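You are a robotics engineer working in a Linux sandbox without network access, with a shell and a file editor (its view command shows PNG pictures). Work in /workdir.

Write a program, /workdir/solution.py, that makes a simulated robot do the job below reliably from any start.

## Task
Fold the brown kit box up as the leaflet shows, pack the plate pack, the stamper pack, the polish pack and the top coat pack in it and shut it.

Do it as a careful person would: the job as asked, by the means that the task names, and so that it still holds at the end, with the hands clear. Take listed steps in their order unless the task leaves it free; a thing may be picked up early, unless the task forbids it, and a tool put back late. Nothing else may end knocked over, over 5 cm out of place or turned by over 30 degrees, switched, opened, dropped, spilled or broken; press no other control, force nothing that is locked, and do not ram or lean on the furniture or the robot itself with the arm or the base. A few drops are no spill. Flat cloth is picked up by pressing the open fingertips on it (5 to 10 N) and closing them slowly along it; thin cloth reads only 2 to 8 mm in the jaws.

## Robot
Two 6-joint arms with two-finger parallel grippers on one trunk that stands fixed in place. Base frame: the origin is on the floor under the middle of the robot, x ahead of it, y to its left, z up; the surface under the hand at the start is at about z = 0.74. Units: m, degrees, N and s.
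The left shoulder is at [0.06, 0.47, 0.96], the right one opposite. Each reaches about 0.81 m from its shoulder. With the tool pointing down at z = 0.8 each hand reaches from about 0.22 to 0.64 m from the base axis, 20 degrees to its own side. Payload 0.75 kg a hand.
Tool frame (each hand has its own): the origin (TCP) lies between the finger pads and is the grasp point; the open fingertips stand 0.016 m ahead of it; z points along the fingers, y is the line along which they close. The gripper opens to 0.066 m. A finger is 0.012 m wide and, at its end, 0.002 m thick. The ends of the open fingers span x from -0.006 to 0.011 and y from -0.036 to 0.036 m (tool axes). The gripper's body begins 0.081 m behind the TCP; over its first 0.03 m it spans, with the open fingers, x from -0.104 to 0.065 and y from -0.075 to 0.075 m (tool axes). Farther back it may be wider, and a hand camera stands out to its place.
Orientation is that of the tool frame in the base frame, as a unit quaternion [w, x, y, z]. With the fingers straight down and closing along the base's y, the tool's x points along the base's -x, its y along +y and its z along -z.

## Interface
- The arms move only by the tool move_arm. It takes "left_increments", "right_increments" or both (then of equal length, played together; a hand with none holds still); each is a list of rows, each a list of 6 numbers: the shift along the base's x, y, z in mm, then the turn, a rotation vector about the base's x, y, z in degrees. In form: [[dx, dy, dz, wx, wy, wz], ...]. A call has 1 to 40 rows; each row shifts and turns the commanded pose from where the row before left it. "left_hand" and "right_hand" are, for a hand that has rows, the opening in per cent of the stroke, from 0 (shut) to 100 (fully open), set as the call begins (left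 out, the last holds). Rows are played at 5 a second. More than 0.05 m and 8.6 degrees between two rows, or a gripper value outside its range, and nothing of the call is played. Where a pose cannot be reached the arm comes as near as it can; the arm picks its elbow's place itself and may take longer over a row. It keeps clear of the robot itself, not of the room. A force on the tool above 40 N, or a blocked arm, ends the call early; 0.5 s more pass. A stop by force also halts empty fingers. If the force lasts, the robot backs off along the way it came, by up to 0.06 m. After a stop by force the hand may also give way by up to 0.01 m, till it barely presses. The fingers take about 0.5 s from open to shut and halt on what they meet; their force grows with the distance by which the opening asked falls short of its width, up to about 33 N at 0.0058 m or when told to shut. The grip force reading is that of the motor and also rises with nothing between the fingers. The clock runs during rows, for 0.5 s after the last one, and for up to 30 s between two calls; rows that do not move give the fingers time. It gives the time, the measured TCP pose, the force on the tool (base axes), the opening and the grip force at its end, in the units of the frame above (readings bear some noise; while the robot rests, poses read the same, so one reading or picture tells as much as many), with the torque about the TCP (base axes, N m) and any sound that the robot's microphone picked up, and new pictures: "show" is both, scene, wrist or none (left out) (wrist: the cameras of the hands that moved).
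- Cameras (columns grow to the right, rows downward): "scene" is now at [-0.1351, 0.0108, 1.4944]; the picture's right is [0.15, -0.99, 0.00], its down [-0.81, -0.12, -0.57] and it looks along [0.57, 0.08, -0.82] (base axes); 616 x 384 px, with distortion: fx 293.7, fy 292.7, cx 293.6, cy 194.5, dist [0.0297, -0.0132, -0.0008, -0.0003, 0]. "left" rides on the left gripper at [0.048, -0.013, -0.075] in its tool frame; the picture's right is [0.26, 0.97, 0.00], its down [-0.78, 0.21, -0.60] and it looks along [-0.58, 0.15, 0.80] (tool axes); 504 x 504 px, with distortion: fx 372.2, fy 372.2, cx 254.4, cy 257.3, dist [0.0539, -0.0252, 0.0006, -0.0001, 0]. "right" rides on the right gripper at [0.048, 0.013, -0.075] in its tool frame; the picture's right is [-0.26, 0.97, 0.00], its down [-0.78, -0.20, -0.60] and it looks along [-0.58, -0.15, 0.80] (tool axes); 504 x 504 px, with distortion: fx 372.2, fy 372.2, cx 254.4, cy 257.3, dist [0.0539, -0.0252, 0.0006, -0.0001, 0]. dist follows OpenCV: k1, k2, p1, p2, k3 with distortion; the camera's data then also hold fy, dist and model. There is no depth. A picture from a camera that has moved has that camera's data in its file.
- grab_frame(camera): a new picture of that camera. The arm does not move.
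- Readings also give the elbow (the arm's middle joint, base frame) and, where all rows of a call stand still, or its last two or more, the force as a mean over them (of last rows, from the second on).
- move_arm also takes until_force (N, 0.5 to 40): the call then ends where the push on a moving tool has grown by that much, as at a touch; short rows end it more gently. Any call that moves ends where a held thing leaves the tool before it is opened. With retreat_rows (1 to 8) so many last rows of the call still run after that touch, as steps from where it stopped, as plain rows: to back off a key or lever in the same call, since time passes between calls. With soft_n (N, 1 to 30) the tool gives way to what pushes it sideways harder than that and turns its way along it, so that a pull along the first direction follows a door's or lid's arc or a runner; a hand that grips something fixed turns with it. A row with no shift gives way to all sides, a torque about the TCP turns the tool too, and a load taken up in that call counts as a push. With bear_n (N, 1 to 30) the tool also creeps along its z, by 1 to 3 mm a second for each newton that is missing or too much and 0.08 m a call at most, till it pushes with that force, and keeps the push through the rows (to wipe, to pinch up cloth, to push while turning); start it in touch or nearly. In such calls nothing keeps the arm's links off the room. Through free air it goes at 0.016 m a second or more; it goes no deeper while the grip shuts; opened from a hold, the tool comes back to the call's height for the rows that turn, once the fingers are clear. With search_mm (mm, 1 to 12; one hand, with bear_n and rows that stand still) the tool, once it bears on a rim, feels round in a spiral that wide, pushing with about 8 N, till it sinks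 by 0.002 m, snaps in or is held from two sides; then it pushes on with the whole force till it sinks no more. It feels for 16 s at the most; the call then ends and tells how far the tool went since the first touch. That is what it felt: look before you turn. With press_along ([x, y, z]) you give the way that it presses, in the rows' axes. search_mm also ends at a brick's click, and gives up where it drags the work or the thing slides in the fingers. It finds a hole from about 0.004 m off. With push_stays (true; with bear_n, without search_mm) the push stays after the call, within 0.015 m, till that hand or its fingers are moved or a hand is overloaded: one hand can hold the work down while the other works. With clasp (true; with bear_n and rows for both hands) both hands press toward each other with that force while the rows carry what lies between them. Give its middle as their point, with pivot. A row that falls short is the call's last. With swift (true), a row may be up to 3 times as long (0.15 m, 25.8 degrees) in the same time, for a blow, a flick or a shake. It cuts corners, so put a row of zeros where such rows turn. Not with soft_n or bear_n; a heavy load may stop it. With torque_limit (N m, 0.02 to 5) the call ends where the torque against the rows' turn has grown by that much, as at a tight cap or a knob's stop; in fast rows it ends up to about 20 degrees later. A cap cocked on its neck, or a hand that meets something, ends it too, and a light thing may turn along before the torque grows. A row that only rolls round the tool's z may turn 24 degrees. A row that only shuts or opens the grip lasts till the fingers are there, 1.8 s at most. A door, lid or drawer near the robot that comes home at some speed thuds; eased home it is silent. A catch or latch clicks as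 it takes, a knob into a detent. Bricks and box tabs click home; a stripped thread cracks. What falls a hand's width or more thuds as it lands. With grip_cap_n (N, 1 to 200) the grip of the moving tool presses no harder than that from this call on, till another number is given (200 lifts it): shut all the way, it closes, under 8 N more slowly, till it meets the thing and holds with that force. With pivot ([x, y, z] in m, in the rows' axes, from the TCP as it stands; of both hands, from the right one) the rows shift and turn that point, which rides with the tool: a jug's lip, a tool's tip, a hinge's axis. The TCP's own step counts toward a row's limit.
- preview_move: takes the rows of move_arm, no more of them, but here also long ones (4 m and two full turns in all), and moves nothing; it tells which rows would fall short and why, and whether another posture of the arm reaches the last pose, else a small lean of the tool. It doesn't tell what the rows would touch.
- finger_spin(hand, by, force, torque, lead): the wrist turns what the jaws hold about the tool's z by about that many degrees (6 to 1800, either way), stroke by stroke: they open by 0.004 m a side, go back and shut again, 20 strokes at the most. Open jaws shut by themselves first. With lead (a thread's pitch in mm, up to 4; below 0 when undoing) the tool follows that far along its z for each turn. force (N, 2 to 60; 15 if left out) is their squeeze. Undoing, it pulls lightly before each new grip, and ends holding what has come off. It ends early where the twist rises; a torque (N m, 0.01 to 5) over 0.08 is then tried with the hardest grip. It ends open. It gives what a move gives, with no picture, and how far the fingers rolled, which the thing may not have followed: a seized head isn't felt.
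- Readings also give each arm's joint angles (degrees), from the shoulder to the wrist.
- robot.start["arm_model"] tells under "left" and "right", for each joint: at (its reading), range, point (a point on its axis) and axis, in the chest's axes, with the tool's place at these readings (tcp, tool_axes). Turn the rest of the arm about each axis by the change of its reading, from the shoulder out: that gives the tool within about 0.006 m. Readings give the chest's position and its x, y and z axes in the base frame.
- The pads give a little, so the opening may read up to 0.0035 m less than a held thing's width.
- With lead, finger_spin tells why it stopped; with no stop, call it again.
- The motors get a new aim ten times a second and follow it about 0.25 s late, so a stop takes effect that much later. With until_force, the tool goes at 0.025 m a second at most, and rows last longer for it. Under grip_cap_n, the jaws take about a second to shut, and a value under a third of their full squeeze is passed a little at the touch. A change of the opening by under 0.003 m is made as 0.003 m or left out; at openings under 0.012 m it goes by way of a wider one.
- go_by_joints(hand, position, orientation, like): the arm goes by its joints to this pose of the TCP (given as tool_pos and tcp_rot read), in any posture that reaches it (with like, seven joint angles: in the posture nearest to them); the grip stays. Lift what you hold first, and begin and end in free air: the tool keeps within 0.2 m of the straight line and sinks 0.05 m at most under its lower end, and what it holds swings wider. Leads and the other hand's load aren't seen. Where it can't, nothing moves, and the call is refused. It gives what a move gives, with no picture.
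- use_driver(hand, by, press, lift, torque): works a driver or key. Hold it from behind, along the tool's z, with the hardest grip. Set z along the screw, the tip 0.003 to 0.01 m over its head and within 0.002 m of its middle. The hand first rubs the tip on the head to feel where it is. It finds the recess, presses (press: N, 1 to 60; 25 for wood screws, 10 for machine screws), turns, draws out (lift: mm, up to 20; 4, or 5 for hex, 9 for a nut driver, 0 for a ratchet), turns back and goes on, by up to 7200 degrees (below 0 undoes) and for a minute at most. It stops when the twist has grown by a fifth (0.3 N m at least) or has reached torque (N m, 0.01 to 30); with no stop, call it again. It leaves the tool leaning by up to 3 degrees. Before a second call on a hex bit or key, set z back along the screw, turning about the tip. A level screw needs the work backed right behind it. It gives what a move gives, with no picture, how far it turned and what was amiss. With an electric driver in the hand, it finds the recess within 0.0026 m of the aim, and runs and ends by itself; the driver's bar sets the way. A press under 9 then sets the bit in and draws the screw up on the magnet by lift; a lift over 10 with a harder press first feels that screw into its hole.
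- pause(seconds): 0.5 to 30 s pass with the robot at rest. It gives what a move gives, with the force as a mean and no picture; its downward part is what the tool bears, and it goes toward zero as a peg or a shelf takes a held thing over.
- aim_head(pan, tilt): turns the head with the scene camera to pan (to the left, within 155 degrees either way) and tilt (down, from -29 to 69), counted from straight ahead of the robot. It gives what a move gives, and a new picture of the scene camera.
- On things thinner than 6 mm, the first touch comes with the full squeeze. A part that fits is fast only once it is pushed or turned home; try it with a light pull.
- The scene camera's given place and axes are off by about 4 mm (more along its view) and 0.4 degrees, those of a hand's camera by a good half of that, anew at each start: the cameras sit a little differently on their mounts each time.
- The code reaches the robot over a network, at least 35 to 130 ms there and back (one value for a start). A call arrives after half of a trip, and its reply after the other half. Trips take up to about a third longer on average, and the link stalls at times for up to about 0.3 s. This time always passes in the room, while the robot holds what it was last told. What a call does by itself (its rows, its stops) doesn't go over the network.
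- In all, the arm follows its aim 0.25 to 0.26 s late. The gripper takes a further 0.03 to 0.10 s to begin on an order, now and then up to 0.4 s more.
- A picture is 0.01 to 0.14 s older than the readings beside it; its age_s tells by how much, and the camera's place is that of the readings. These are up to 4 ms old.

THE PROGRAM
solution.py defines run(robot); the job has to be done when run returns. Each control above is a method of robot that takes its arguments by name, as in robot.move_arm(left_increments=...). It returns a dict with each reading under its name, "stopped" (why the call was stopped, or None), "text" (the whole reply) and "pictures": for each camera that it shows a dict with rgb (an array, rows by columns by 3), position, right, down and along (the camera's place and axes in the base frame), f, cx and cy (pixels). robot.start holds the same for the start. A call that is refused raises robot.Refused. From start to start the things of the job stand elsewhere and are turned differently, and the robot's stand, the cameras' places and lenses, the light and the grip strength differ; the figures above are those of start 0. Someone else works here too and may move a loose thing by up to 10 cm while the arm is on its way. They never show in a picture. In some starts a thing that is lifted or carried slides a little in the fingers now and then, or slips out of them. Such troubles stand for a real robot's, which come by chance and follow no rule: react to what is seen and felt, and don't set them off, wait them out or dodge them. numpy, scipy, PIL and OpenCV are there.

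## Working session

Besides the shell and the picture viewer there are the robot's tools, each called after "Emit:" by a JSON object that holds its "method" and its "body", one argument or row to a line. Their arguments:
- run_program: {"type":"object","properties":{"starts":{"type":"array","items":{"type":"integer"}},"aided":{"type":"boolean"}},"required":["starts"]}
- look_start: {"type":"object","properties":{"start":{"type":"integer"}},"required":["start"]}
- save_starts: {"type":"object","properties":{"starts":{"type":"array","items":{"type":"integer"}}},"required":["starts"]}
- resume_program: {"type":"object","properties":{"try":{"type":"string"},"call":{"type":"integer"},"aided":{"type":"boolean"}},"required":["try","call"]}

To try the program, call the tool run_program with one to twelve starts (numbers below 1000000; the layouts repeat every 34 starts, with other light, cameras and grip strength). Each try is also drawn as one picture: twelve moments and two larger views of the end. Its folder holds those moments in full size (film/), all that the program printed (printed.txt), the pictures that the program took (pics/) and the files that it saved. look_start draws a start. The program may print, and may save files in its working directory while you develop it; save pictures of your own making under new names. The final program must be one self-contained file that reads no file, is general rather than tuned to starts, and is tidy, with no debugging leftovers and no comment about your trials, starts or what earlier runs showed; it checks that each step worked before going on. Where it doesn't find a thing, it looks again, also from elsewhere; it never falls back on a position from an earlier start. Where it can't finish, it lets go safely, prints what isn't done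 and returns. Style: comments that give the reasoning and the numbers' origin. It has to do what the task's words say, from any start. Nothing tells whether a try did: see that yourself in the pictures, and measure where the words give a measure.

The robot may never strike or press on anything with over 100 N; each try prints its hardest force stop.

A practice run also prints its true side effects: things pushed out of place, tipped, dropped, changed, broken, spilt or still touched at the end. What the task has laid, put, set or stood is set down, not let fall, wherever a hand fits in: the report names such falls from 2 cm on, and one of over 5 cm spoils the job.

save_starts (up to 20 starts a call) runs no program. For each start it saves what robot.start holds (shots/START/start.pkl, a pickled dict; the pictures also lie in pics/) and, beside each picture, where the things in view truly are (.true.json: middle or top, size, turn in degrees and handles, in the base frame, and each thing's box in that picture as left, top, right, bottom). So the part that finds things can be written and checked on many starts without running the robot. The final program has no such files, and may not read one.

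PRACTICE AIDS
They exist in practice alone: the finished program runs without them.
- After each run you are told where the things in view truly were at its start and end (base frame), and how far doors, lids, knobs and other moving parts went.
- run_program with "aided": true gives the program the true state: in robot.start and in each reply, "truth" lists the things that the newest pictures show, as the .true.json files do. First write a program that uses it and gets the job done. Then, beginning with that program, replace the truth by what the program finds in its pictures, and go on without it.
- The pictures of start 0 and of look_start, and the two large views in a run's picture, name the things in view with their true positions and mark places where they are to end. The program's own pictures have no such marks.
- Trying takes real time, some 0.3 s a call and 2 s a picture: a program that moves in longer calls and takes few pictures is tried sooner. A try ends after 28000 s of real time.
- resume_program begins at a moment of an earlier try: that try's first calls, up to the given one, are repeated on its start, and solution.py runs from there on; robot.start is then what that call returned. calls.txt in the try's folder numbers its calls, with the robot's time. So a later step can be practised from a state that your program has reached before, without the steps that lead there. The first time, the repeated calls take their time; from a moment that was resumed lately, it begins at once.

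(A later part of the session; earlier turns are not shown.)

```bash
cd /workdir; cat src/3box.py src/4see.py
```

```text
# ---------------------------------------------------------------- the box
# The box's own frame, in mm: u toward the side that is far from the robot, v toward
# the lid, z up, from the middle of the base. It is mirrored with the layout, so
# one set of moves serves whichever way the lid points.
CARD = 1.5


def both_halves(half):
    return half + [(-u, v) for u, v in reversed(half)]


# name: (parent, a point on the crease, direction from the crease out, outline when flat)
PANELS = {
    'base': (None, (0, 0), U, both_halves([(91, -94.6), (91, 94.6)])),
    'front': ('base', (0, -94.6), -V, both_halves([(93, -94.6), (93, -146.7)])),
    'top': ('front', (0, -146.7), -V, both_halves([(89.3, -146.7), (89.3, -151.4)])),
    'inner': ('top', (0, -151.4), -V, both_halves([(89.3, -151.4), (86.3, -201)])),
    'back': ('base', (0, 94.6), V, both_halves([(91, 94.6), (91, 146.7)])),
    'lid': ('back', (0, 146.7), V, both_halves([(87.5, 146.7), (87.5, 328.7)])),
    'flap': ('lid', (0, 328.7), V, both_halves([(85, 328.7), (72, 373)])),
}
for _end, _sign in (('far', 1), ('near', -1)):
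    for _name, _parent, _crease, _out, _outline in (
            ('side', 'base', (91, 0), U, [(91, -92.1), (143.2, -92.1), (143.2, 92.1), (91, 92.1)]),
            ('front ear', _end + ' side', (117, -92.1), -V,
             [(93.5, -92.1), (93.5, -151), (132, -151), (141.7, -131), (141.7, -92.1)]),
            ('back ear', _end + ' side', (117, 92.1), V,
             [(93.5, 92.1), (93.5, 148), (132, 148), (141.7, 129), (141.7, 92.1)]),
            ('wing', 'lid', (87.5, 240), U,
             [(87.5, 151.5), (103, 157), (117, 173), (130, 200), (130, 308), (87.5, 325.4)])):
        PANELS[_end + ' ' + _name] = (_parent, (_sign * _crease[0], _crease[1]), _out * [_sign, 1, 1],
                                      [(_sign * u, v) for u, v in _outline])


def fold(out, angle):
    """The turn that lifts the direction `out` toward z by an angle in degrees."""
    return (np.eye(3) + np.sin(rad(angle)) * (np.outer(Z, out) - np.outer(out, Z))
            + (np.cos(rad(angle)) - 1) * (np.outer(out, out) + np.outer(Z, Z)))


class Box:
    def __init__(self, x, y, yaw, mirror):
        """yaw turns the robot's x into u; mirror is +1 with the lid to the left."""
        self.x, self.y, self.yaw, self.mirror = x, y, yaw, mirror
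        self.angle = {name: 0.0 for name in PANELS if name != 'base'}

    @property
    def axes(self):
        return turn(Z * self.yaw) * [1, self.mirror, 1]

    def world(self, point):
        return np.asarray(point) / 1000 @ self.axes.T + [self.x, self.y, TABLE]

    def local(self, place):
        return (place - [self.x, self.y, TABLE]) @ self.axes * 1000

    def pose(self, point, along, camera_side):
        return self.world(point), frame(self.axes @ along, self.axes @ camera_side)

    def placing(self, name, angles=None):
        """Matrix and shift that carry a panel from its flat place to where it is now."""
        parent, crease, out, _ = PANELS[name]
        if parent is None:
            return np.eye(3), np.zeros(3)
        matrix, shift = self.placing(parent, angles)
        own = fold(out, (angles or {}).get(name, self.angle[name]))
        crease = np.r_[crease, CARD / 2]
        return matrix @ own, shift + matrix @ (crease - own @ crease)

    def on(self, name, flat, angles=None):
        matrix, shift = self.placing(name, angles)
        return np.asarray(flat) @ matrix.T + shift


def hangs_on(name, other):
    return name == other or (name is not None and hangs_on(PANELS[name][0], other))


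# ---------------------------------------------------------------- seeing
CARD_WARMTH = 0.41      # log(red / blue) of the card less that of the table, in any light


class View:
    """A picture, and the camera's place and axes as far as they are known."""

    def __init__(self, picture):
        self.place = np.array(picture['position'])
        self.axes = np.array([picture[key] for key in ('right', 'down', 'along')]).T
        self.focal, self.centre = np.array([picture['f'], picture['fy']]), np.array([picture['cx'], picture['cy']])
        self.lens = np.array(picture['dist'], float)
        self.rgb = cv2.GaussianBlur(picture['rgb'].astype(np.float32), (0, 0), 0.8) + 3
        self.level = self.rgb.mean(axis=2)
        self.warmth = np.log(self.rgb[..., 0] / self.rgb[..., 2])

    def nudged(self, error, pivot):
        """The same picture from a camera turned about a pivot and shifted."""
        other, matrix = copy.copy(self), turn(error[:3])
        other.place, other.axes = pivot + matrix @ (self.place - pivot) + error[3:], matrix @ self.axes
        return other

    def project(self, places):
        seen = (places - self.place) @ self.axes
        x, y = np.moveaxis(np.clip(seen[..., :2] / np.maximum(seen[..., 2:], 0.005), -1.3, 1.3), -1, 0)
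        k1, k2, p1, p2, _ = self.lens
        r2 = x * x + y * y
        scale = 1 + k1 * r2 + k2 * r2 * r2
        return self.centre + self.focal * np.stack([x * scale + 2 * p1 * x * y + p2 * (r2 + 2 * x * x),
                                                    y * scale + 2 * p2 * x * y + p1 * (r2 + 2 * y * y)], -1)

    def rays(self, pixels):
        flat = cv2.undistortPoints(((pixels - self.centre) / self.focal).reshape(-1, 1, 2), np.eye(3), self.lens)
        return np.c_[flat[:, 0], np.ones(len(flat))] @ self.axes.T

    def inside(self, pixels, margin=2):
        return np.all((pixels > margin) & (pixels < np.array(self.level.shape[::-1]) - 1 - margin), axis=-1)


def sample(image, pixels):
    return map_coordinates(image, [pixels[..., 1], pixels[..., 0]], order=1, mode='nearest')


def rim_of(outline, step=4.0):
    """Points along a convex outline, each with its edge's direction and outward normal."""
    corners = np.c_[outline, np.zeros(len(outline))]
    rows = []
    for start, end in zip(corners, np.roll(corners, -1, axis=0)):
        count, along = int(norm(end - start) / step), unit(end - start)
        out = np.cross(along, Z) * np.sign(np.cross(along, Z) @ (start - corners.mean(axis=0)))
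        rows += [(start + (end - start) * (k + 0.5) / count, along, out) for k in range(count)]
    return np.array(rows)


RIMS = {name: rim_of(panel[3]) for name, panel in PANELS.items()}
HULLS = {name: ConvexHull(panel[3]).equations for name, panel in PANELS.items()}


def meets(box, origin, rays, names=PANELS, margin=0.0):
    """For each ray, how many of its lengths off it first meets one of the panels."""
    origin, rays = box.local(origin), rays @ box.axes * 1000
    first = np.full(len(rays), np.inf)
    for name in names:
        matrix, shift = box.placing(name)
        start, way = (origin - shift) @ matrix, rays @ matrix
        far = (CARD / 2 - start[2]) / (way[:, 2] + 1e-12)
        flat = start[:2] + way[:, :2] * far[:, None]
        hit = (far > 0) & np.all(flat @ HULLS[name][:, :2].T + HULLS[name][:, 2] < margin, axis=1)
        first = np.where(hit, np.minimum(first, far), first)
    return first


def silhouette(box, view, skip=()):
    """The rim points that stand against the table: {panel: flat points}, and their normals in the picture."""
    points, normals, beyond = {}, [], []
    for name in PANELS:
        matrix, shift = box.placing(name)
        rim = RIMS[name] @ matrix.T
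        sight = rim[:, 0] + shift - box.local(view.place)
        across = np.cross(sight, rim[:, 1])
        across *= (np.sign(np.sum(across * rim[:, 2], axis=1)) / norm(across, axis=1))[:, None]
        # Of the card's two faces, the one whose edge lies farther out makes the outline.
        flat = RIMS[name][:, 0] + np.outer(across @ matrix[:, 2] > 0, Z * CARD)
        places = flat @ matrix.T + shift
        pixels = view.project(box.world(places))
        along = view.project(box.world(places + rim[:, 1])) - pixels
        normal = along[:, ::-1] * [1, -1] / (norm(along, axis=1)[:, None] + 1e-9)
        normal *= np.sign(np.sum(normal * (view.project(box.world(places + across)) - pixels), axis=1))[:, None]
        keep = view.inside(pixels) & (name not in skip)
        points[name] = flat[keep]
        normals.append(normal[keep])
        beyond.append((places + across * norm(sight, axis=1)[:, None] * 4 / view.focal[0])[keep])
    free = np.isinf(meets(box, view.place, box.world(np.vstack(beyond)) - view.place, margin=1.5))
    parts = np.split(free, np.cumsum([len(part) for part in points.values()]))
    return {name: flat[part] for (name, flat), part in zip(points.items(), parts)}, np.vstack(normals)[free]


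def card_edges(view, pixels, normals, reach):
    """How far along each normal card gives way to table, and whether it does."""
    steps = np.arange(-reach - 4, reach + 4.1, 0.5)
    lines = pixels[:, None] + steps[:, None] * normals[:, None]
    warmth, level = sample(view.warmth, lines), sample(view.level, lines)
    drop = warmth[:, 2:-10] - warmth[:, 10:-2]
    # The table is half as bright again as the card; the black arms are far darker than either.
    ratio = level[:, 12:] / level[:, :-12]
    slope = (warmth[:, 4:-8] - warmth[:, 8:-4]) * ((drop > 0.45 * CARD_WARMTH) & (ratio > 0.8) & (ratio < 3.2)
                                                   & view.inside(lines[:, 6:-6]))
    steps = steps[6:-6]
    best = np.argmax(slope * (1 - 0.4 * np.abs(steps) / reach), axis=1)
    near = slope * (np.abs(steps - steps[best][:, None]) < 1.6)
    found = (near.max(axis=1, initial=0) > 0) & (np.abs(steps[best]) < reach)
    return (near ** 2 @ steps) / (np.sum(near ** 2, axis=1) + 1e-9), found


class Fit:
    """Lays the model's outline on a picture by moving the camera, the box and its creases.

    `doubt` is the covariance of the camera's turn and shift and of the box's x, y and yaw;
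    `creases` gives the deviation in degrees of those creases that may have moved.
    """

    def __init__(self, view, box, doubt, creases, reach, skip=()):
        prior = block_diag(doubt, np.diag(np.square(list(creases.values()), dtype=float)))
        root = np.linalg.cholesky(prior)

        def state(x):
            values, moved = root @ x, copy.deepcopy(box)
            moved.x, moved.y, moved.yaw = np.array([box.x, box.y, box.yaw]) + values[6:9]
            for name, change in zip(creases, values[9:]):
                moved.angle[name] += change
            return view.nudged(values[:6], view.place), moved

        def outline(x, points):
            seen, moved = state(x)
            return seen.project(moved.world(np.vstack([moved.on(name, flat) for name, flat in points.items()])))

        x, weight = np.zeros(len(prior)), np.eye(len(prior))
        self.count, self.share = 0, 0.0
        for span in [r for r in (60, 60, 40, 40, 28, 20, 14, 9, 6) if r <= reach] + [4, 3, 3]:
            points, normals = silhouette(state(x)[1], state(x)[0], skip)
            pixels = outline(x, points)
            misses, found = card_edges(view, pixels, normals, span)
            if found.sum() < 8:
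                self.count = 0
                break
            slope = np.stack([np.sum((outline(x + 1e-4 * step, points) - pixels) * normals, axis=1)[found] / 1e-4
                              for step in np.eye(len(x))], axis=1)
            change, noise = np.zeros(len(x)), max(0.7, span / 6)
            for _ in range(8):
                left = misses[found] - slope @ change
                # Neighbouring points share their errors, so six count as one.
                trust = 1 / (noise ** 2 + left ** 2) / 6
                weight = slope.T @ (slope * trust[:, None]) + np.eye(len(x))
                change = np.linalg.solve(weight, slope.T @ (trust * misses[found]) - x)
            x = x + change
            self.count, self.share = int(np.sum(np.abs(left) < 1.5)), np.sum(np.abs(left) < 1.5) / len(found)
        self.view, self.box = state(x)
        self.change, self.strain = (root @ x)[:9], norm(x)
        self.doubt = (root @ np.linalg.inv(weight) @ root.T)[:9, :9]


class Survey:
    """Where the box, the cameras and the arms truly are, with one covariance for all.

    The state holds the box's x, y and yaw, the scene camera's turn and shift, and for each
    arm its joint offsets, the shift of its base and that of its camera on the mount.
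    """
    BOX, SCENE, ARM = slice(0, 3), slice(3, 9), {'left': slice(9, 21), 'right': slice(21, 33)}

    def __init__(self, rig, box):
        self.rig, self.box = rig, box
        self.scene = np.zeros(6)
        arm = np.r_[rad([0.8, 0.8, 0.8, 3, 3, 3]), [0.012] * 3, 0.0015, 0.0015, 0.003]
        self.doubt = np.diag(np.r_[0.01, 0.01, 0.05, [rad(0.45)] * 3, [0.004] * 3, arm, arm] ** 2)

    def loosen(self, shift, yaw):
        """The box may have moved by so many mm and degrees."""
        self.doubt[self.BOX, self.BOX] += np.diag([shift / 1000, shift / 1000, rad(yaw)]) ** 2

    def view(self, camera, picture):
        """The picture from the camera's true place, and how that place hangs on the state."""
        view, slope = View(picture), np.zeros((9, len(self.doubt)))
        slope[6:, self.BOX] = np.eye(3)
        if camera == 'scene':
            slope[:6, self.SCENE] = np.eye(6)
            return view.nudged(self.scene, view.place), slope
        hand = self.rig.hands[camera]
        (read, read_axes), (place, axes) = forward(hand.side, hand.q), forward(hand.side, hand.q + hand.offset)
        slope[:6, self.ARM[camera]] = np.c_[jacobian(hand.side, hand.q + hand.offset, (view.place - read) @ read_axes),
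                                            np.vstack([np.zeros((3, 6)), np.c_[np.eye(3), axes]])]
        error = np.r_[turn_between(read_axes, axes), place + hand.shift + axes @ hand.mount - read]
        return view.nudged(error, read), slope

    def learn(self, slope, prior, change, posterior):
        gain = self.doubt @ slope.T @ np.linalg.inv(prior)
        self.doubt = self.doubt + gain @ (posterior - prior) @ gain.T
        step = gain @ change
        self.box.x, self.box.y, self.box.yaw = np.array([self.box.x, self.box.y, self.box.yaw]) + step[self.BOX]
        self.scene = self.scene + step[self.SCENE]
        for name, hand in self.rig.hands.items():
            offset, shift, mount = np.split(step[self.ARM[name]], [6, 9])
            hand.offset, hand.shift, hand.mount = hand.offset + offset, hand.shift + shift, hand.mount + mount

    def see(self, camera, picture, creases=None, reach=14, skip=()):
        """Refine the state from a picture; None if the box isn't where it was expected."""
        view, slope = self.view(camera, picture)
        own = [rad(0.03)] * 3 + [0.0003] * 3 if camera == 'scene' else [rad(0.25)] * 3 + [0.0008] * 3
        prior = slope @ self.doubt @ slope.T + np.diag(np.r_[own, 1e-5, 1e-5, 1e-5] ** 2)
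        folded = {name: 2.0 for name, angle in self.box.angle.items() if angle > 2 and name not in skip}
        fit = Fit(view, self.box, prior, {**folded, **(creases or {})}, reach, skip)
        log_fit(self, camera, fit)
        if fit.count < 30 or fit.strain > 7:
            return None
        self.learn(slope, prior, fit.change, fit.doubt)
        self.box.angle = fit.box.angle
        return fit

    def touched(self, hand, height):
        """The fingertip rests on something so many mm above the table."""
        place, axes = hand.pose()
        slope = np.zeros((1, len(self.doubt)))
        slope[0, self.ARM[hand.name]] = np.r_[jacobian(hand.side, hand.q + hand.offset, hand.spot)[5], Z, 0, 0, 0]
        miss = TABLE + height / 1000 + 0.005 * abs(axes[2, 0]) - place[2]
        prior = slope @ self.doubt @ slope.T
        share = prior / (prior + 0.001 ** 2)
        if abs(miss) < 3 * np.sqrt(prior[0, 0]) + 0.003:
            self.learn(slope, prior, share[0] * miss, prior * (1 - share))


def table_grid(step):
    """Places on the table's plane, in rows along x and columns along y."""
    x, y = np.meshgrid(np.arange(0.1, 0.85, step), np.arange(-0.75, 0.75, step), indexing='ij')
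    return np.stack([x, y, np.full_like(x, TABLE)], axis=-1)


def table_colour(view):
    """The table fills most of the scene picture's middle, and is its brightest part."""
    colours = view.rgb[tuple(np.clip(view.project(table_grid(0.01)[25:45, 20:130]), 0, [615, 383]).astype(int).T[::-1])]
    colours = colours.reshape(-1, 3)
    level = colours.sum(axis=1)
    return np.median(colours[level > np.percentile(level, 60)], axis=0)


def cardness(view, white):
    """+1 on card, -1 on the table, 0 on what hides them."""
    tint = np.log(view.rgb / white)
    warmth, green = tint[..., 0] - tint[..., 2], tint[..., 1] - (tint[..., 0] + tint[..., 2]) / 2
    lit = view.level > 0.3 * white.mean()
    card = lit & (np.abs(warmth - 1.1 * CARD_WARMTH) < 0.22) & (np.abs(green) < 0.12)
    table = (view.level > 0.5 * white.mean()) & (np.abs(warmth) < 0.18) & (np.abs(green) < 0.08)
    return card.astype(np.float32) - table


def search(view, white, box, yaws):
    """Where the box, folded as it is, best matches the scene picture: score, x, y, yaw."""
    step, half = 0.004, 100
    grid = table_grid(step)
    pixels = view.project(grid)
    seen = np.pad(sample(cardness(view, white), pixels) * view.inside(pixels), half)
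    best = (-np.inf,)
    for yaw in yaws:
        trial, shape = copy.copy(box), np.zeros((2 * half + 1,) * 2, np.float32)
        trial.yaw = yaw
        for name, panel in PANELS.items():
            sight = trial.world(trial.on(name, np.c_[panel[3], np.zeros(len(panel[3]))])) - view.place
            shadow = view.place + sight * (TABLE - view.place[2]) / sight[:, 2:]
            cv2.fillPoly(shape, [np.round((shadow[:, 1::-1] - [box.y, box.x]) / step + half).astype(np.int32)], 1)
        # Card inside the outline and table in a band round it both count for a match.
        shape -= 2 * (cv2.dilate(shape, np.ones((9, 9))) - shape)
        score = cv2.matchTemplate(seen, shape, cv2.TM_CCORR) / np.abs(shape).sum()
        at = np.unravel_index(score.argmax(), score.shape)
        best = max(best, (score[at], *grid[at][:2], yaw))
    return best
```

```bash
cd /workdir; cat src/5hand.py
```

```text
# ---------------------------------------------------------------- handling the blank
DOWN = frame(-Z, -U)


def leaning(toward, lean, aside=np.zeros(3), slant=0):
    """Fingers down, their tips leading by `lean` degrees one way and `slant` another."""
    along = toward * np.sin(rad(lean)) - Z * np.cos(rad(lean))
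    return along * np.cos(rad(slant)) + aside * np.sin(rad(slant))


def reaching(hand, *places):
    """Axes that lean outward just enough to reach these places, the camera toward the arm."""
    away = [(place - shoulder(hand.side)) * [1, 1, 0] for place in places]
    heading = unit(sum(map(unit, away)))
    lean = np.arcsin(np.clip((max(map(norm, away)) - 0.5) / 0.216, 0, 0.7))
    return frame(leaning(heading, deg(lean)), -heading)


class Work:
    """Looking at the box and the basic ways of touching it."""

    def __init__(self, robot):
        self.rig = Rig(robot)
        self.park(*self.rig.hands.values())
        picture = self.rig.picture('scene')
        view = View(picture)
        self.white = table_colour(view)
        score, x, y, yaw = search(view, self.white, Box(0.4, 0, 0, 1), rad(np.arange(0, 360, 4)))
        if score < 0.55:
            raise Stuck('the flat box is not in sight')
        self.box = Box(x, y, (yaw + np.pi / 2) % np.pi - np.pi / 2, 1 if np.cos(yaw) > 0 else -1)
        self.survey = Survey(self.rig, self.box)
        self.survey.see('scene', picture, reach=6)
        names = ('left', 'right') if self.box.mirror < 0 else ('right', 'left')
        self.F, self.L = (self.rig.hands[name] for name in names)

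    def park(self, *hands):
        self.rig.swing({hand: (np.array([0.3, 0.42 * hand.side, 0.95]), DOWN) for hand in hands},
                       opening={hand: STROKE for hand in hands})

    def calibrate(self):
        """Views of the blank from three sides tell each arm's offsets."""
        for hand in (self.F, self.L):
            for x, y, z, heading, lean in ((0.33, 0.22, 0.92, 25, 10), (0.4, 0.2, 0.88, 85, 0),
                                           (0.47, 0.14, 0.87, 140, 10)):
                axes = turn(Z * -hand.side * rad(heading)) @ turn(V * rad(lean)) @ DOWN
                self.rig.swing({hand: (np.array([x, y * hand.side, z]), axes)}, rest=2)
                self.look(hand, reach=60)
            self.park(hand)

    def find_table_edge(self):
        view = self.survey.view('scene', self.rig.picture('scene'))[0]
        grid = table_grid(0.004)[:, 75:300]
        table = sample(cardness(view, self.white), view.project(grid)) < -0.5
        # The edge runs along y; things on it only hide the table, so most columns tell it.
        runs = cv2.erode(table.astype(np.uint8), np.ones((5, 1)), anchor=(0, 0))
        self.edge = np.percentile(grid[runs.argmax(axis=0), 0, 0][runs.any(axis=0)], 30)

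    def look(self, hand=None, creases=None, reach=14, skip=()):
        camera = hand.name if hand else 'scene'
        return self.survey.see(camera, self.rig.picture(camera), creases, reach if hand else min(reach, 6), skip)

    def measure(self, name, angles, hand=None):
        """A crease's angle: the one of those given whose outline best matches the picture, refined."""
        camera = hand.name if hand else 'scene'
        picture = self.rig.picture(camera)
        view = self.survey.view(camera, picture)[0]
        moving = [other for other in PANELS if hangs_on(other, name)]
        pixels = np.mgrid[2:view.level.shape[1]:2 + 3 * bool(hand), 2:view.level.shape[0]:2 + 3 * bool(hand)]
        pixels = pixels.reshape(2, -1).T.astype(float)
        rays, seen = view.rays(pixels), sample(cardness(view, self.white), pixels)
        to_crease = self.box.world(self.box.on(name, np.r_[PANELS[name][1], 0])) - view.place
        keep = (seen != 0) & (norm(np.cross(rays, to_crease), axis=1) < 0.3 * norm(rays, axis=1))
        rays, seen = rays[keep], seen[keep]
        keep = np.isinf(meets(self.box, view.place, rays, [other for other in PANELS if other not in moving]))
        scores = []
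        for self.box.angle[name] in angles:
            scores.append(seen[keep] @ np.isfinite(meets(self.box, view.place, rays[keep], moving)))
        self.box.angle[name] = float(angles[int(np.argmax(scores))])
        self.survey.see(camera, picture, {name: 4.0}, 14 if hand else 6)
        note(self, 'measured ' + name)
        return self.box.angle[name]

    def tip(self, hand):
        return self.box.local(hand.pose()[0])

    def use(self, hand, gap=0.0, toward=None, axes=None):
        """Give paths for the middle of the fingertips, or for the finger on one side."""
        hand.spot = FINGERTIP
        if toward is not None:
            hand.spot = FINGERTIP + V * np.sign(axes[:, 1] @ self.box.axes @ toward) * (gap / 2 + 0.001)

    def approach(self, hand, pose, gap, height=130):
        here, axes = hand.pose(hand.goal)
        z = TABLE + height / 1000
        if here[2] < z - 0.005:
            self.rig.move({hand: [(np.r_[here[:2], z], axes)]}, speed=0.15, rest=0)
        self.rig.swing({hand: (np.r_[pose[0][:2], max(z, pose[0][2])], pose[1])}, opening={hand: gap})
        self.rig.settle(hand, pose, speed=0.15)

    def land(self, hand, pose, height):
        """Lower the fingertip on something so many mm thick, which also tells the arm's height."""
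        corner = 5 * abs(pose[1][2, 0])
        for depth in (4, 7, 10, 13):
            self.rig.move({hand: [(np.r_[pose[0][:2], TABLE + (height + corner - depth) / 1000], pose[1])]},
                          speed=0.03, free=False)
            if hand.pose()[0][2] - hand.pose(hand.goal)[0][2] > 0.0025:
                off = self.tip(hand)[2] - height - corner
                self.survey.touched(hand, height)
                if abs(off) > 2.5: print('    landed', hand.name, round(off, 1))
                return self.tip(hand)[2]
        raise Stuck('the %s hand found nothing to rest on' % hand.name)

    def press(self, hand, place, axes, force, height=130):
        """Hold the card down with both open fingers, so that it cannot turn under them."""
        self.use(hand)
        self.approach(hand, (place + 0.015 * Z, axes), STROKE, height)
        self.land(hand, (place, axes), max(CARD, (place[2] - TABLE) * 1000))
        self.rig.play({hand: [hand.goal] * 3}, free=False, push={hand: -force * Z})

    def brace(self, hand, force):
        self.rig.play({hand: [hand.goal]}, free=False, rest=0, push={hand: self.box.axes @ force + Z * hand.push[2]})

    def lift(self, *hands, height=130):
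        poses = {hand: hand.pose(hand.goal) for hand in hands}
        self.rig.move({hand: [(place + 0.012 * Z, axes)] for hand, (place, axes) in poses.items()},
                      speed=0.04, free=False, rest=0)
        self.rig.move({hand: [(np.r_[place[:2], TABLE + height / 1000], axes)]
                       for hand, (place, axes) in poses.items()}, speed=0.15)

    def slide(self, hands, x, y, yaw):
        """Slide the box under the fingers that press on it; the table holds with a fifth of their force."""
        box, goal = self.box, np.array([x, y, yaw])
        pressing = {hand: -8 * Z for hand in hands}
        for _ in range(3):
            start, paths, push = np.array([box.x, box.y, box.yaw]), {}, {}
            if norm((goal - start) * [1, 1, 0.2]) < 0.01:
                break
            for hand in hands:
                place, axes = hand.pose(hand.goal)
                paths[hand] = [(Box(*way, box.mirror).world(box.local(place)), turn(Z * (way[2] - box.yaw)) @ axes)
                               for way in np.linspace(start, goal, 5)[1:]]
                push[hand] = pressing[hand] + 2.5 * unit(paths[hand][-1][0] - place + 1e-6)
            self.rig.move(paths, speed=0.06, spin=20, free=False, push=push, rest=2)
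            self.rig.play({hand: [hand.goal] for hand in hands}, free=False, rest=0, push=pressing)
            box.x, box.y, box.yaw = goal
            self.find_box()

    def find_box(self):
        picture = self.rig.picture('scene')
        view, box = self.survey.view('scene', picture)[0], self.box
        score, x, y, yaw = search(view, self.white, box, box.yaw + rad(np.arange(-30, 31, 3)))
        box.x, box.y, box.yaw = x, y, yaw
        self.survey.loosen(6, 3)
        self.survey.see('scene', picture, reach=6)
        note(self, 'found %.2f' % score)

    def drag(self, x, y, yaw):
        goal = Box(x, y, yaw, self.box.mirror)
        for hand, point in ((self.F, (0, -120, 0)), (self.L, (0, 220, 0))):
            place = self.box.world(point)
            self.press(hand, place, reaching(hand, place, goal.world(point)), 7)
        self.slide((self.F, self.L), x, y, yaw)
        self.lift(self.F, self.L)

    def hold(self, hand, point, axes=None, to=None):
        """Pin the box at a point, after sliding it to the x given."""
        place = self.box.world(point)
        if axes is None:
            axes = reaching(hand, place)
        self.press(hand, place, axes, 8)
        if to is not None:
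            self.hold_at(hand, *to)
        self.rig.play({hand: [hand.goal]}, free=False, push={hand: -20 * Z})

    def hold_at(self, hand, x, y):
        self.rig.play({hand: [hand.goal]}, free=False, rest=0, push={hand: -8 * Z})
        self.slide((hand,), x, y * self.F.side, 0)
        self.rig.play({hand: [hand.goal]}, free=False, push={hand: -20 * Z})

    def edge_poses(self, edge, inward, aside, slant, camera_side):
        """Poses by depth past an edge, height and lean, with the jaws opening across the edge."""
        def at(depth, z, lean):
            along = leaning(inward, lean, aside, slant)
            x = np.cross(inward * np.cos(rad(lean)) + Z * np.sin(rad(lean)), along)
            return self.box.pose(np.r_[edge, 0] + inward * depth + Z * z, along, x * np.sign(x @ camera_side))
        return at

    def pry(self, hand, at, inward):
        """Lift a flat panel's edge with the pad of the finger that stands outside it.

        Friction alone lifts it the first 2 mm, and the crease keeps about half of that.
        On a second pass the slanted pad gets under the edge and carries it up.
        """
        rig, way = self.rig, self.box.axes @ inward

        def depth():
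            return (hand.pose()[0] - at(0, 0, 8)[0]) @ way * 1000

        def raise_edge(start, lean, force, height):
            """Gives the height that was ordered last, and the depth at which the tip left the table."""
            rig.settle(hand, at(start, 6, lean), within=0.004, speed=0.03)
            floor = self.land(hand, at(start, 0, lean), 0)
            z, met, before = floor - 1.8, depth(), depth()
            for _ in range(20):
                rig.move({hand: [at(start, z, lean)]}, free=False, rest=0, push={hand: way * force})
                note_pry(self, hand, at, inward)
                # As the table lets go of the tip, the push slides it in. It is raised only once it has stopped.
                sliding, before = depth() > before + 0.8, depth()
                hand.give_way(waist=sliding)
                risen = self.tip(hand)[2] - floor
                if risen < 1.2:
                    met = before
                if before > 10 or (risen > height and not sliding):
                    break
                z += 0 if sliding else 0.8
            note_pry(self, hand, at, inward, True)
            return z, met

        start = -7
        z, met = raise_edge(start, 6, 2.2, 1.8)
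        if met > 7:
            return False
        # Sinking while it lets go, the pad would wipe the edge flat again.
        rig.move({hand: [at(start, z + 1.5, 6)]}, speed=0.003, free=False, push={hand: -0.5 * way})
        start = met - 6
        z, met = raise_edge(start, 11, 2.5, 0.3)
        if met > 8:
            return False
        # Friction creeps, so this lift is made in one go.
        rig.move({hand: [at(start + up * up / 104, z + up, lean) for up, lean in ((6, 17), (13, 19), (19, 20))]},
                 speed=0.03, free=False, push={hand: hand.push})
        note_pry(self, hand, at, inward, True)
        return True
```

```bash
cd /workdir; cat src/6fold.py; cat src/8truth.py; cat src/9a.py; cat src/9c.py; cat lib.py
```

```text
class Job(Work):
    def side(self, end):
        box, rig, name = self.box, self.rig, end + ' side'
        # The front hand works on the far half of the box and the lid hand on the near half,
        # the holder nearly in line with the push, so that the blank doesn't turn.
        if end == 'far':
            sign, hand, holder = 1, self.F, self.L
            self.hold(holder, (-75, 15, 0))
        else:
            sign, hand, holder = -1, self.L, self.F
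            self.hold(holder, (28, -60, 0), box.pose(Z, leaning(V, 28), -V)[1], (max(0.45, self.edge + 0.18), 0.1))
        at = self.edge_poses((sign * 143.2, sign * -20), -sign * U, sign * V, 25, -sign * V)

        def arc(angle):
            c, s = np.cos(rad(angle)), np.sin(rad(angle))
            return at(52.2 - 36 * c - 2 * s, 36 * s - 2 * c, np.interp(angle, [25, 155], [22, 35]))

        tag(name); self.moving = [n for n in PANELS if hangs_on(n, name)]
        self.use(hand, STROKE, sign * U, at(0, 0, 8)[1])
        for attempt in range(5):
            self.approach(hand, at(-8, 50, 8), STROKE)
            self.survey.loosen(3, 1.5)
            self.look(hand, reach=20)
            self.brace(holder, sign * 2 * U)
            if not self.pry(hand, at, -sign * U):
                continue
            rig.move({hand: [arc(angle) for angle in np.linspace(25, 155, 8)]}, speed=0.08, free=False)
            rig.wait(9)
            peek(self, 'held')
            rig.move({hand: [arc(angle) for angle in np.linspace(155, 60, 6)]}, speed=0.1, free=False)
            self.brace(holder, 0 * U)
            self.lift(hand)
            self.survey.loosen(4, 2)
            self.look(hand, reach=28, skip=[other for other in PANELS if hangs_on(other, name)])
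            if self.measure(name, np.arange(0, 110, 5), hand) > 60:
                break
        self.moving = []
        self.lift(holder)

    def ear(self, hand, end, wall, most=157, hold=9, slot=0.006, lean=10):
        """Swing an ear round in the slot between the fingers, which also keeps the side upright."""
        box, rig, name = self.box, self.rig, '%s %s ear' % (end, wall)
        across, out = U * (1 if end == 'far' else -1), V * (1 if wall == 'back' else -1)

        def at(angle):
            along = out * np.cos(rad(angle)) - across * np.sin(rad(angle))
            # Which way the camera faces is set by the range of the wrist's roll.
            return box.pose(across * 93 + out * 92.1 + along * 45 + 28 * Z, leaning(-out, lean), along * across[0])

        tag(name); self.moving = [name, end + ' side']
        self.use(hand)
        self.approach(hand, at(0), 0.03, height=85)
        rig.move({hand: [at(0)]}, free=False, opening={hand: slot}, rest=2)
        rig.move({hand: [at(angle) for angle in np.linspace(0, 90, 7)]}, speed=0.05, free=False)
        rig.move({hand: [at(angle) for angle in np.linspace(90, most, 6)]}, speed=0.05, free=False)
        rig.wait(hold)
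        peek(self, 'held')
        rig.move({hand: [at(angle) for angle in np.linspace(most, 0.55 * most, 6)]}, speed=0.06, free=False)
        rig.move({hand: [at(0.55 * most)]}, free=False, opening={hand: 0.03}, rest=1)
        self.lift(hand, height=85)
        box.angle[name] = 0.53 * most
        peek(self, 'ear')

    def front_wall(self):
        F, rig, box = self.F, self.rig, self.box
        at = self.edge_poses((0, -201), V, U, 10, -U)
        tag('front'); self.moving = ['front', 'top', 'inner']
        self.use(F, STROKE, -V, at(0, 0, 8)[1])
        for attempt in range(5):
            self.approach(F, at(-8, 50, 8), STROKE, height=90)
            self.survey.loosen(3, 1.5)
            self.look(F, reach=20)
            if self.pry(F, at, V):
                break
        rig.picture('scene'); note(self, 'pried')
        save(self, 'pried')

    def crease_top(self):
        F, rig, box = self.F, self.rig, self.box
        at = self.edge_poses((0, -148), V, U, 10, -U)

        def go(*points, **options):
            rig.move({F: [at(*point) for point in points]}, speed=0.04, free=False, **options)
            rig.picture('scene'); note(self, 'at %s tip %s' % (np.array(points[-1]), self.tip(F)[1:]))

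        def arc(angle, radius, lean):
            return round(-radius * np.cos(rad(angle))), round(5 + radius * np.sin(rad(angle))), lean

        go((-48, 22, 35), (-42, 18, 40))
        go((-45, 16, 5), (-38, 25, 3), (-27, 36, 3), (-14, 43, 5), push={F: box.axes @ V * 2})
        go(arc(97, 38, 10))
        rig.wait(5)
        go(arc(70, 36, 15), arc(48, 36, 35))
        save(self, 'creased')

    def inner_wall(self):
        """The leading finger folds the wall over; the trailing one backs it, and they pinch the tabs home."""
        F, rig, box = self.F, self.rig, self.box
        at = self.edge_poses((0, -94.6), V, U, 0, -U)
        tag('inner'); self.moving = ['front', 'top', 'inner']

        def go(*points, **options):
            rig.move({F: [at(*point) for point in points]}, speed=0.04, free=False, **options)
            rig.picture('scene'); note(self, 'at %s tip %s' % (np.array(points[-1]), self.tip(F)[1:]))

        def arc(angle, radius, lean):
            c, s = np.cos(rad(angle)), np.sin(rad(angle))
            return round(-radius * c - 2 * s), round(radius * s - 2 * c), lean

        def on_inner(front, top, gap):
            """The fingertips halfway down the inner wall, along it."""
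            crease, slope = arc(front, 53, 0), rad(front + top)
            return crease[0] - 27 * np.cos(slope), crease[1] + 27 * np.sin(slope) + 2, 90 - front - top

        self.use(F)
        go(on_inner(0, 52, 0))
        go(on_inner(0, 52, 0), opening={F: 0}, rest=4, grip_cap_n=8)
        go(*[on_inner(front, 50, 0) for front in (15, 30, 45, 60)], rest=5)
        go(on_inner(45, 48, 0), on_inner(30, 48, 0))
        go(on_inner(30, 48, 0), opening={F: STROKE}, rest=2, grip_cap_n=200)
        self.use(F, STROKE, -V, at(0, 0, 0)[1])
        ahead = {F: box.axes @ V * 1.0}
        go((-75, 35, 35), (-62, 14, 50), arc(24, 43, 58))
        go(arc(45, 43, 65), arc(68, 43, 67), push=ahead)
        go(arc(82, 42, 66), push=ahead)
        save(self, 'raised')

    def close_top(self):
        F, rig, box = self.F, self.rig, self.box
        at = self.edge_poses((0, -94.6), V, U, 0, -U)
        self.use(F)

        def step(angle, force):
            radius = np.interp(angle, [45, 65, 90, 120], [46, 40, 35, 33])
            behind = np.array([-0.75, np.interp(angle, [90, 120, 150, 160], [40, 33, 24, 22])])
            across = np.array([radius * np.sin(rad(angle)) + 4 * (angle > 100), 53 + radius * np.cos(rad(angle))]) - behind
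            pose = at(*(behind + across / 2), deg(np.arctan2(across[1], across[0])))
            rig.move({F: [pose]}, speed=0.04, free=False, opening={F: norm(across) / 1000}, push={F: box.axes @ V * force})
            off = self.tip(F) - box.local(pose[0])
            rig.picture('scene'); note(self, 'to %d f%.1f off %s %.1f' % (angle, force, off[1:], F.gap * 1000 - norm(across)))
            return off[1]

        step(32, 0.8)
        stop = step(32, 1.6) - 1.8
        force = 0.9
        for angle, ease in ((32, 0), (45, 0.1), (55, 0.4), (65, 0.3), (77, 0), (90, 0), (102, 0), (115, 0), (130, 0), (145, 0), (160, 0)):
            force -= ease
            for _ in range(3):
                miss = step(angle, force) - stop
                force = np.clip(force - miss / 4, -2, 3)
                if abs(miss) < 0.8 or angle > 110:
                    break
        save(self, 'folded')

    def seat_tabs(self):
        """Pinched, the tabs stand over their slots; the fingers then wipe them down till both click."""
        F, rig = self.F, self.rig
        at = self.edge_poses((0, -94.6), V, U, 0, -U)
        rig.move({F: [at(8, 8, 0)]}, speed=0.02, free=False, opening={F: 0.022})
        rig.clicks = 0
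        for height, grip in ((8, 22), (17, 14), (17, 14), (12, 30)):
            if F.gap < 0.008:
                rig.play({F: [F.goal]}, free=False, opening={F: 0.012}, rest=2)
            rig.move({F: [at(2.3, height, 0)]}, speed=0.03, free=False)
            rig.play({F: [F.goal]}, free=False, opening={F: 0}, rest=7, grip_cap_n=grip)
            peek(self, 'pinched %.1f %s' % (F.gap * 1000, self.tip(F)))
            rig.play({F: [F.goal] * 3}, free=False, push={F: -22 * Z}, opening={F: 0}, rest=3, grip_cap_n=12)
            peek(self, 'wiped %.1f %s' % (F.gap * 1000, self.tip(F)))
            rig.play({F: [F.goal]}, free=False)
            if rig.clicks >= 2:
                break
        rig.play({F: [F.goal]}, free=False, opening={F: 0.03}, rest=2, grip_cap_n=200)
        self.lift(F)
        for name in ('front', 'top', 'inner', 'far side', 'near side', 'far front ear', 'near front ear'):
            self.box.angle[name] = 89.5
        return rig.clicks >= 2

    def back_ears(self):
        F, L, box = self.F, self.L, self.box
        self.lift(L)
        self.park(L)
        self.hold(F, (0, -91, 53.6), box.pose(Z, leaning(V, 20), V)[1], (max(0.4, self.edge + 0.08), 0.02))
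        for end in ('far', 'near'):
            self.ear(L, end, 'back', most=150)

    def fold_over(self, name, holder, hand, edge, aside, slant, camera_side, most, least):
        """Pry a flat panel up, and hold it so far over that it springs back to about upright."""
        box, rig = self.box, self.rig
        crease, out = np.r_[PANELS[name][1], 0], PANELS[name][2]
        width = (np.r_[edge, 0] - crease) @ out
        at = self.edge_poses(edge, -out, aside, slant, camera_side)

        def arc(angle):
            c, s, radius = np.cos(rad(angle)), np.sin(rad(angle)), 0.69 * width
            return at(width - radius * c - 2 * s, radius * s - 2 * c, np.interp(angle, [25, 155], [22, 35]))

        tag(name); self.moving = [n for n in PANELS if hangs_on(n, name)]
        self.use(hand, STROKE, out, at(0, 0, 8)[1])
        for attempt in range(5):
            self.approach(hand, at(-8, 50, 8), STROKE)
            self.survey.loosen(3, 1.5)
            self.look(hand, reach=20)
            self.brace(holder, 2 * out)
            if not self.pry(hand, at, -out):
                continue
            rig.move({hand: [arc(angle) for angle in np.linspace(25, most, 8)]}, speed=0.08, free=False)
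            rig.wait(9)
            peek(self, 'held')
            rig.move({hand: [arc(angle) for angle in np.linspace(most, 60, 6)]}, speed=0.1, free=False)
            self.brace(holder, 0 * U)
            self.lift(hand)
            self.survey.loosen(4, 2)
            self.look(hand, reach=28, skip=[other for other in PANELS if hangs_on(other, name)])
            if self.measure(name, np.arange(0, 120, 5), hand) > least:
                break
        self.moving = []

    def back_wall(self):
        """Stand the back wall up against the ears, then lay the lid down again, where the table backs it."""
        F, L, box, rig = self.F, self.L, self.box, self.rig
        at = self.edge_poses((0, 373), -V, U, 10, -U)

        def arc(angle, radius=250):
            return at(278.4 - radius * np.cos(rad(angle)), radius * np.sin(rad(angle)), np.interp(angle, [8, 90], [55, 25]))

        tag('back'); self.moving = [n for n in PANELS if hangs_on(n, 'back')]
        self.use(L, STROKE, V, at(0, 0, 8)[1])
        for attempt in range(5):
            self.approach(L, at(-8, 50, 8), STROKE)
            self.survey.loosen(3, 1.5)
            self.look(L, reach=20)
            if self.pry(L, at, -V):
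                break
        peek(self, 'pried')
        rig.move({L: [at(8, 22, 40), arc(7)]}, speed=0.05, free=False)
        peek(self, 'under')
        for part in ((15, 30, 45), (60, 75, 90, 100)):
            rig.move({L: [arc(angle) for angle in part]}, speed=0.12, free=False)
            peek(self, 'up')
        rig.move({L: [arc(angle) for angle in (85, 70, 55, 40, 25)] + [arc(25, 310)]}, speed=0.15, free=False)
        peek(self, 'down')
        self.use(L)
        axes = box.pose(Z, leaning(-V, 20), -V)[1]
        way = [(box.world((0, 94.6 + 210 * np.cos(rad(angle)), 210 * np.sin(rad(angle)))), axes) for angle in (65, 50, 35, 20, 12, 5)]
        self.approach(L, way[0], STROKE, height=290)
        rig.move({L: way[1:]}, speed=0.1, free=False)
        self.land(L, (box.world((0, 304.6, 0)), axes), CARD)
        rig.play({L: [L.goal] * 3}, free=False, push={L: -8 * Z})
        peek(self, 'flat')
        self.slide((F, L), max(0.43, self.edge + 0.16), 0.18 * F.side, 0)
        rig.play({L: [L.goal]}, free=False, push={L: -20 * Z})
        self.lift(F)
        peek(self, 'tray free')

    def wings_and_flap(self):
        F, L, box = self.F, self.L, self.box
        self.fold_over('near wing', L, F, (-130, 215), V, 25, -V, 165, 70)
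        tag('swap')
        self.lift(L); self.park(L)
        self.hold(F, (-15, 180, 0), box.pose(Z, leaning(V, 15), V)[1], (max(0.37, self.edge + 0.08), 0.13))
        self.fold_over('far wing', F, L, (130, 270), -V, 25, V, 165, 70)
        self.fold_over('flap', F, L, (0, 373), U, 10, -U, 130, 55)
        self.lift(F)

import pickle, builtins, time
np.set_printoptions(precision=1,suppress=True,linewidth=200)
def print(*a): builtins.print(*a,file=open("out.txt","a"))
TRUE={}
def log_reply(rig,r):
    pickle.dump([(n,h.q,h.order,h.goal,h.heading,h.push,r[n+'_contact_force'],r[n+'_wrist_torque'],h.hanging(h.q)-h.sag) for n,h in rig.hands.items()],open('joints.pkl','ab'))
    builtins.print(rig.calls,round(r['clock'],1),*[f"{n[0]} {(h.pose()[0]*1000).round(1)} g{((h.pose(h.goal)[0]-h.pose()[0])*1000).round(1)} p{h.push.round(1)} f{felt(h).round(1)} F{r[n+'_contact_force']} gap{h.gap*1000:.1f} {r[n+'_finger_force']}" for n,h in rig.hands.items()],file=open('trace.txt','a'))
    for l in r['text'].split('\n'):
        if l and not l.startswith(('clock','left_','right_','chest','head pan','left joints allow','right joints allow')): print('   ',rig.calls,l[:160])
    log_truth(r)
def log_truth(r):
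    if r.get('truth'): TRUE.update({t['name'].replace('brown kit box ',''):t for t in r['truth']}); TRUE['seen']={t['name'].replace('brown kit box ','') for t in r['truth']}
def tname(box,n):
    a,b=('right','left') if box.mirror>0 else ('left','right')
    return {'front':'front wall','top':'wall top','inner':'inner wall','back':'back wall','flap':'lid flap'}.get(n,n.replace('far',a).replace('near',b).replace('wing','lid wing'))
def true_angle(box,n): return TRUE.get(tname(box,n),{}).get('now',0)
def short(n): return ''.join(w[0] for w in n.split()) if ' ' in n else n
def log_fit(s,camera,fit):
    if fit.count<30 or fit.strain>4.5: print('   ',s.rig.calls,'fit',camera,fit.count,round(fit.share,2),'strain',round(fit.strain,1))
LAST={}
def note(job,tag):
    box=job.box; b=TRUE.get('brown kit box'); o=''
    if b: o=f"{b['centre'][0]*1000:.0f} {b['centre'][1]*1000:.0f} {(b['yaw']+90)%180-90:.0f}"+(f" t{b['tilt']}" if b['tilt'] else '')
    print(job.rig.calls,f"{job.rig.reply['clock']:.0f}s",tag,' '.join(f"{short(n)}={a:.0f}"+(f"/{true_angle(box,n):.0f}" if b and abs(a-true_angle(box,n))>.5 else '')+('' if tname(box,n) in TRUE.get('seen',()) or not b else '?') for n,a in box.angle.items() if max(abs(a-LAST.get(n,(0,0))[0]),abs(true_angle(box,n)-LAST.get(n,(0,0))[1]))>(.7 if n=='front' else 1.5) and not LAST.update({n:(a,true_angle(box,n))})),*([] if LAST.get('o')==(o:=f'| {box.x*1000:.0f} {box.y*1000:.0f} {deg(box.yaw):.0f} / '+o) else [o])); LAST['o']=o
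def save(job,tag):
    job.rig.wait(.5); note(job,'SAVE '+tag); r=job.rig.robot; rep=job.rig.reply; job.rig.robot=job.rig.reply=None
    def plain(o):
        if isinstance(o,Hand): return ('H',o.name)
        return o
    d=dict(job={k:v for k,v in job.__dict__.items() if k not in('rig','box','survey','F','L')},box=job.box.__dict__,calls=job.rig.calls,hands={n:h.__dict__ for n,h in job.rig.hands.items()},survey={k:v for k,v in job.survey.__dict__.items() if k not in('rig','box')},true=TRUE)
    pickle.dump(d,open(tag+'.pkl','wb')); job.rig.robot,job.rig.reply=r,rep
def load(robot,blob):
    import base64,zlib
    d=pickle.loads(zlib.decompress(base64.b64decode(blob))); job=Job.__new__(Job); job.__dict__.update(d['job']); TRUE.update(d['true'])
    job.rig=Rig(robot); job.rig.reply=robot.start; job.rig.calls=d['calls']; job.box=Box(0,0,0,1); job.box.__dict__.update(d['box'])
    for n,h in d['hands'].items(): job.rig.hands[n].__dict__.update(h)
    job.survey=Survey(job.rig,job.box); job.survey.__dict__.update(d['survey'])
    job.F,job.L=(job.rig.hands[n] for n in (('left','right') if job.box.mirror<0 else ('right','left')))
    return job

PRY=[]
def note_pry(job,hand,at,inward,end=False):
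    t=(hand.pose()[0]-at(0,0,8)[0])*1000@job.box.axes; f=felt(hand)@job.box.axes; a=np.cross(Z,inward)
    PRY.append(f'{t@inward:.1f},{t[2]:.1f}')
    if end: print('   pry',' '.join(PRY[:-1] or PRY)); PRY.clear()
def tag(t): pass

def felt(h):
    J=jacobian(h.side,h.q+h.offset,h.spot)[3:,3:5].T
    return np.linalg.lstsq(J,(STIFFNESS*(h.order+h.hanging(h.q)-h.q))[3:5],rcond=None)[0]
def peek(job,t): job.rig.picture('scene'); note(job,t)
def run(robot):
    job=Job(robot); rig=job.rig; F,L=job.F,job.L; box=job.box
    note(job,'start'); job.calibrate(); job.find_table_edge(); note(job,f'edge {job.edge:.3f}')
    job.drag(max(.37,job.edge+.08),.10*F.side,0); job.park(F); save(job,'dragged')
    job.side('far'); job.park(L)
    job.side('near'); job.park(F,L); job.find_box()
    job.hold(L,(0,70,0),box.pose(Z,leaning(-V,28),V)[1],max(.42,job.edge+.12))
    save(job,'sides')
    job.ear(F,'far','front'); job.ear(F,'near','front',.018); save(job,'ears')
    job.front_wall()
def run(robot):
    job=Job(robot); rig=job.rig; F,L=job.F,job.L; box=job.box
    job.calibrate(); job.find_table_edge(); note(job,f'edge {job.edge:.3f}'); e=job.edge
    job.drag(max(.37,e+.08),.10*F.side,0); job.park(F)
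    def test(name,hand,holder,edge,aside,slant,cam):
        out=PANELS[name][2]; at=job.edge_poses(edge,-out,aside,slant,cam); job.use(hand,STROKE,out,at(0,0,8)[1])
        for attempt in range(3):
            job.approach(hand,at(-8,50,8),STROKE); job.survey.loosen(3,1.5); job.look(hand,reach=20); job.brace(holder,2*out)
            ok=job.pry(hand,at,-out)
            p=rig.picture(hand.name); rig.picture('scene'); a=max(true_angle(box,n) for n in PANELS if n!='base' and (n==name or hangs_on(name,n) or hangs_on(n,name)))
            print(rig.calls,f"{rig.reply['clock']:.0f}s",name,ok,'TRUE',a)
            pickle.dump((name,a,job.survey.view(hand.name,p)[0].__dict__|{'rgb':p['rgb'],'level':0,'warmth':0},box.__dict__,job.white,job.tip(hand)),open('pries.pkl','ab'))
            if a>12: break
        rig.move({hand:[at(-15,18,15)]},free=False,speed=.03); job.brace(holder,0*U); job.lift(hand)
        if a>12: box.angle[name]=5
    job.hold(L,(-75,15,0)); test('far side',F,L,(143.2,-20),V,25,-V); job.lift(L); job.park(L)
    job.hold(F,(28,-60,0),box.pose(Z,leaning(V,28),-V)[1],(max(.45,e+.18),.1)); test('near side',L,F,(-143.2,20),-V,25,V); job.lift(F); job.park(F)
    job.hold(L,(0,75,0),box.pose(Z,leaning(-V,28),-V)[1],(max(.42,e+.12),.1)); test('front',F,L,(0,-201),U,0,-U); job.lift(L)
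    job.hold(L,(0,305,0),box.pose(Z,leaning(-V,20),-V)[1],(max(.43,e+.16),.18)); test('near wing',F,L,(-130,215),V,15,-V); job.lift(L); job.park(L)
    job.hold(F,(-15,180,0),box.pose(Z,leaning(V,15),V)[1],(max(.37,e+.08),.13)); test('far wing',L,F,(130,270),-V,25,V)
    test('flap',L,F,(0,373),U,0,-U); job.lift(F)
import pickle,json,glob,time,sys,os
exec(''.join(open('/workdir/src/'+f).read() for f in ('1kin.py','2mot.py','3box.py','4see.py')))
np.set_printoptions(precision=1,suppress=True,linewidth=200)
def draw(view,box,scale=1):
    im=cv2.resize(np.clip(view.rgb[...,::-1],0,255).astype(np.uint8),None,fx=scale,fy=scale); pts,n=silhouette(box,view)
    px=view.project(box.world(np.vstack([box.on(k,f) for k,f in pts.items()]))); d,ok=card_edges(view,px,n,3)
    for p,o in zip(px,ok): cv2.circle(im,tuple(((p+.5)*scale).astype(int)),1,(0,255,0) if o else (0,0,255),-1)
    return im
def sheet(ims,cols,f='v/a.png',size=None):
    if size: ims=[cv2.resize(i,size,interpolation=cv2.INTER_AREA) for i in ims]
    ims=ims+[ims[0]*0]*(-len(ims)%cols); cv2.imwrite('/workdir/'+f,np.vstack([np.hstack(ims[i:i+cols]) for i in range(0,len(ims),cols)]))
def rd(f):
    o=[]; f=open(f,'rb')
    while True:
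        try: o.append(pickle.load(f))
        except EOFError: return o
```

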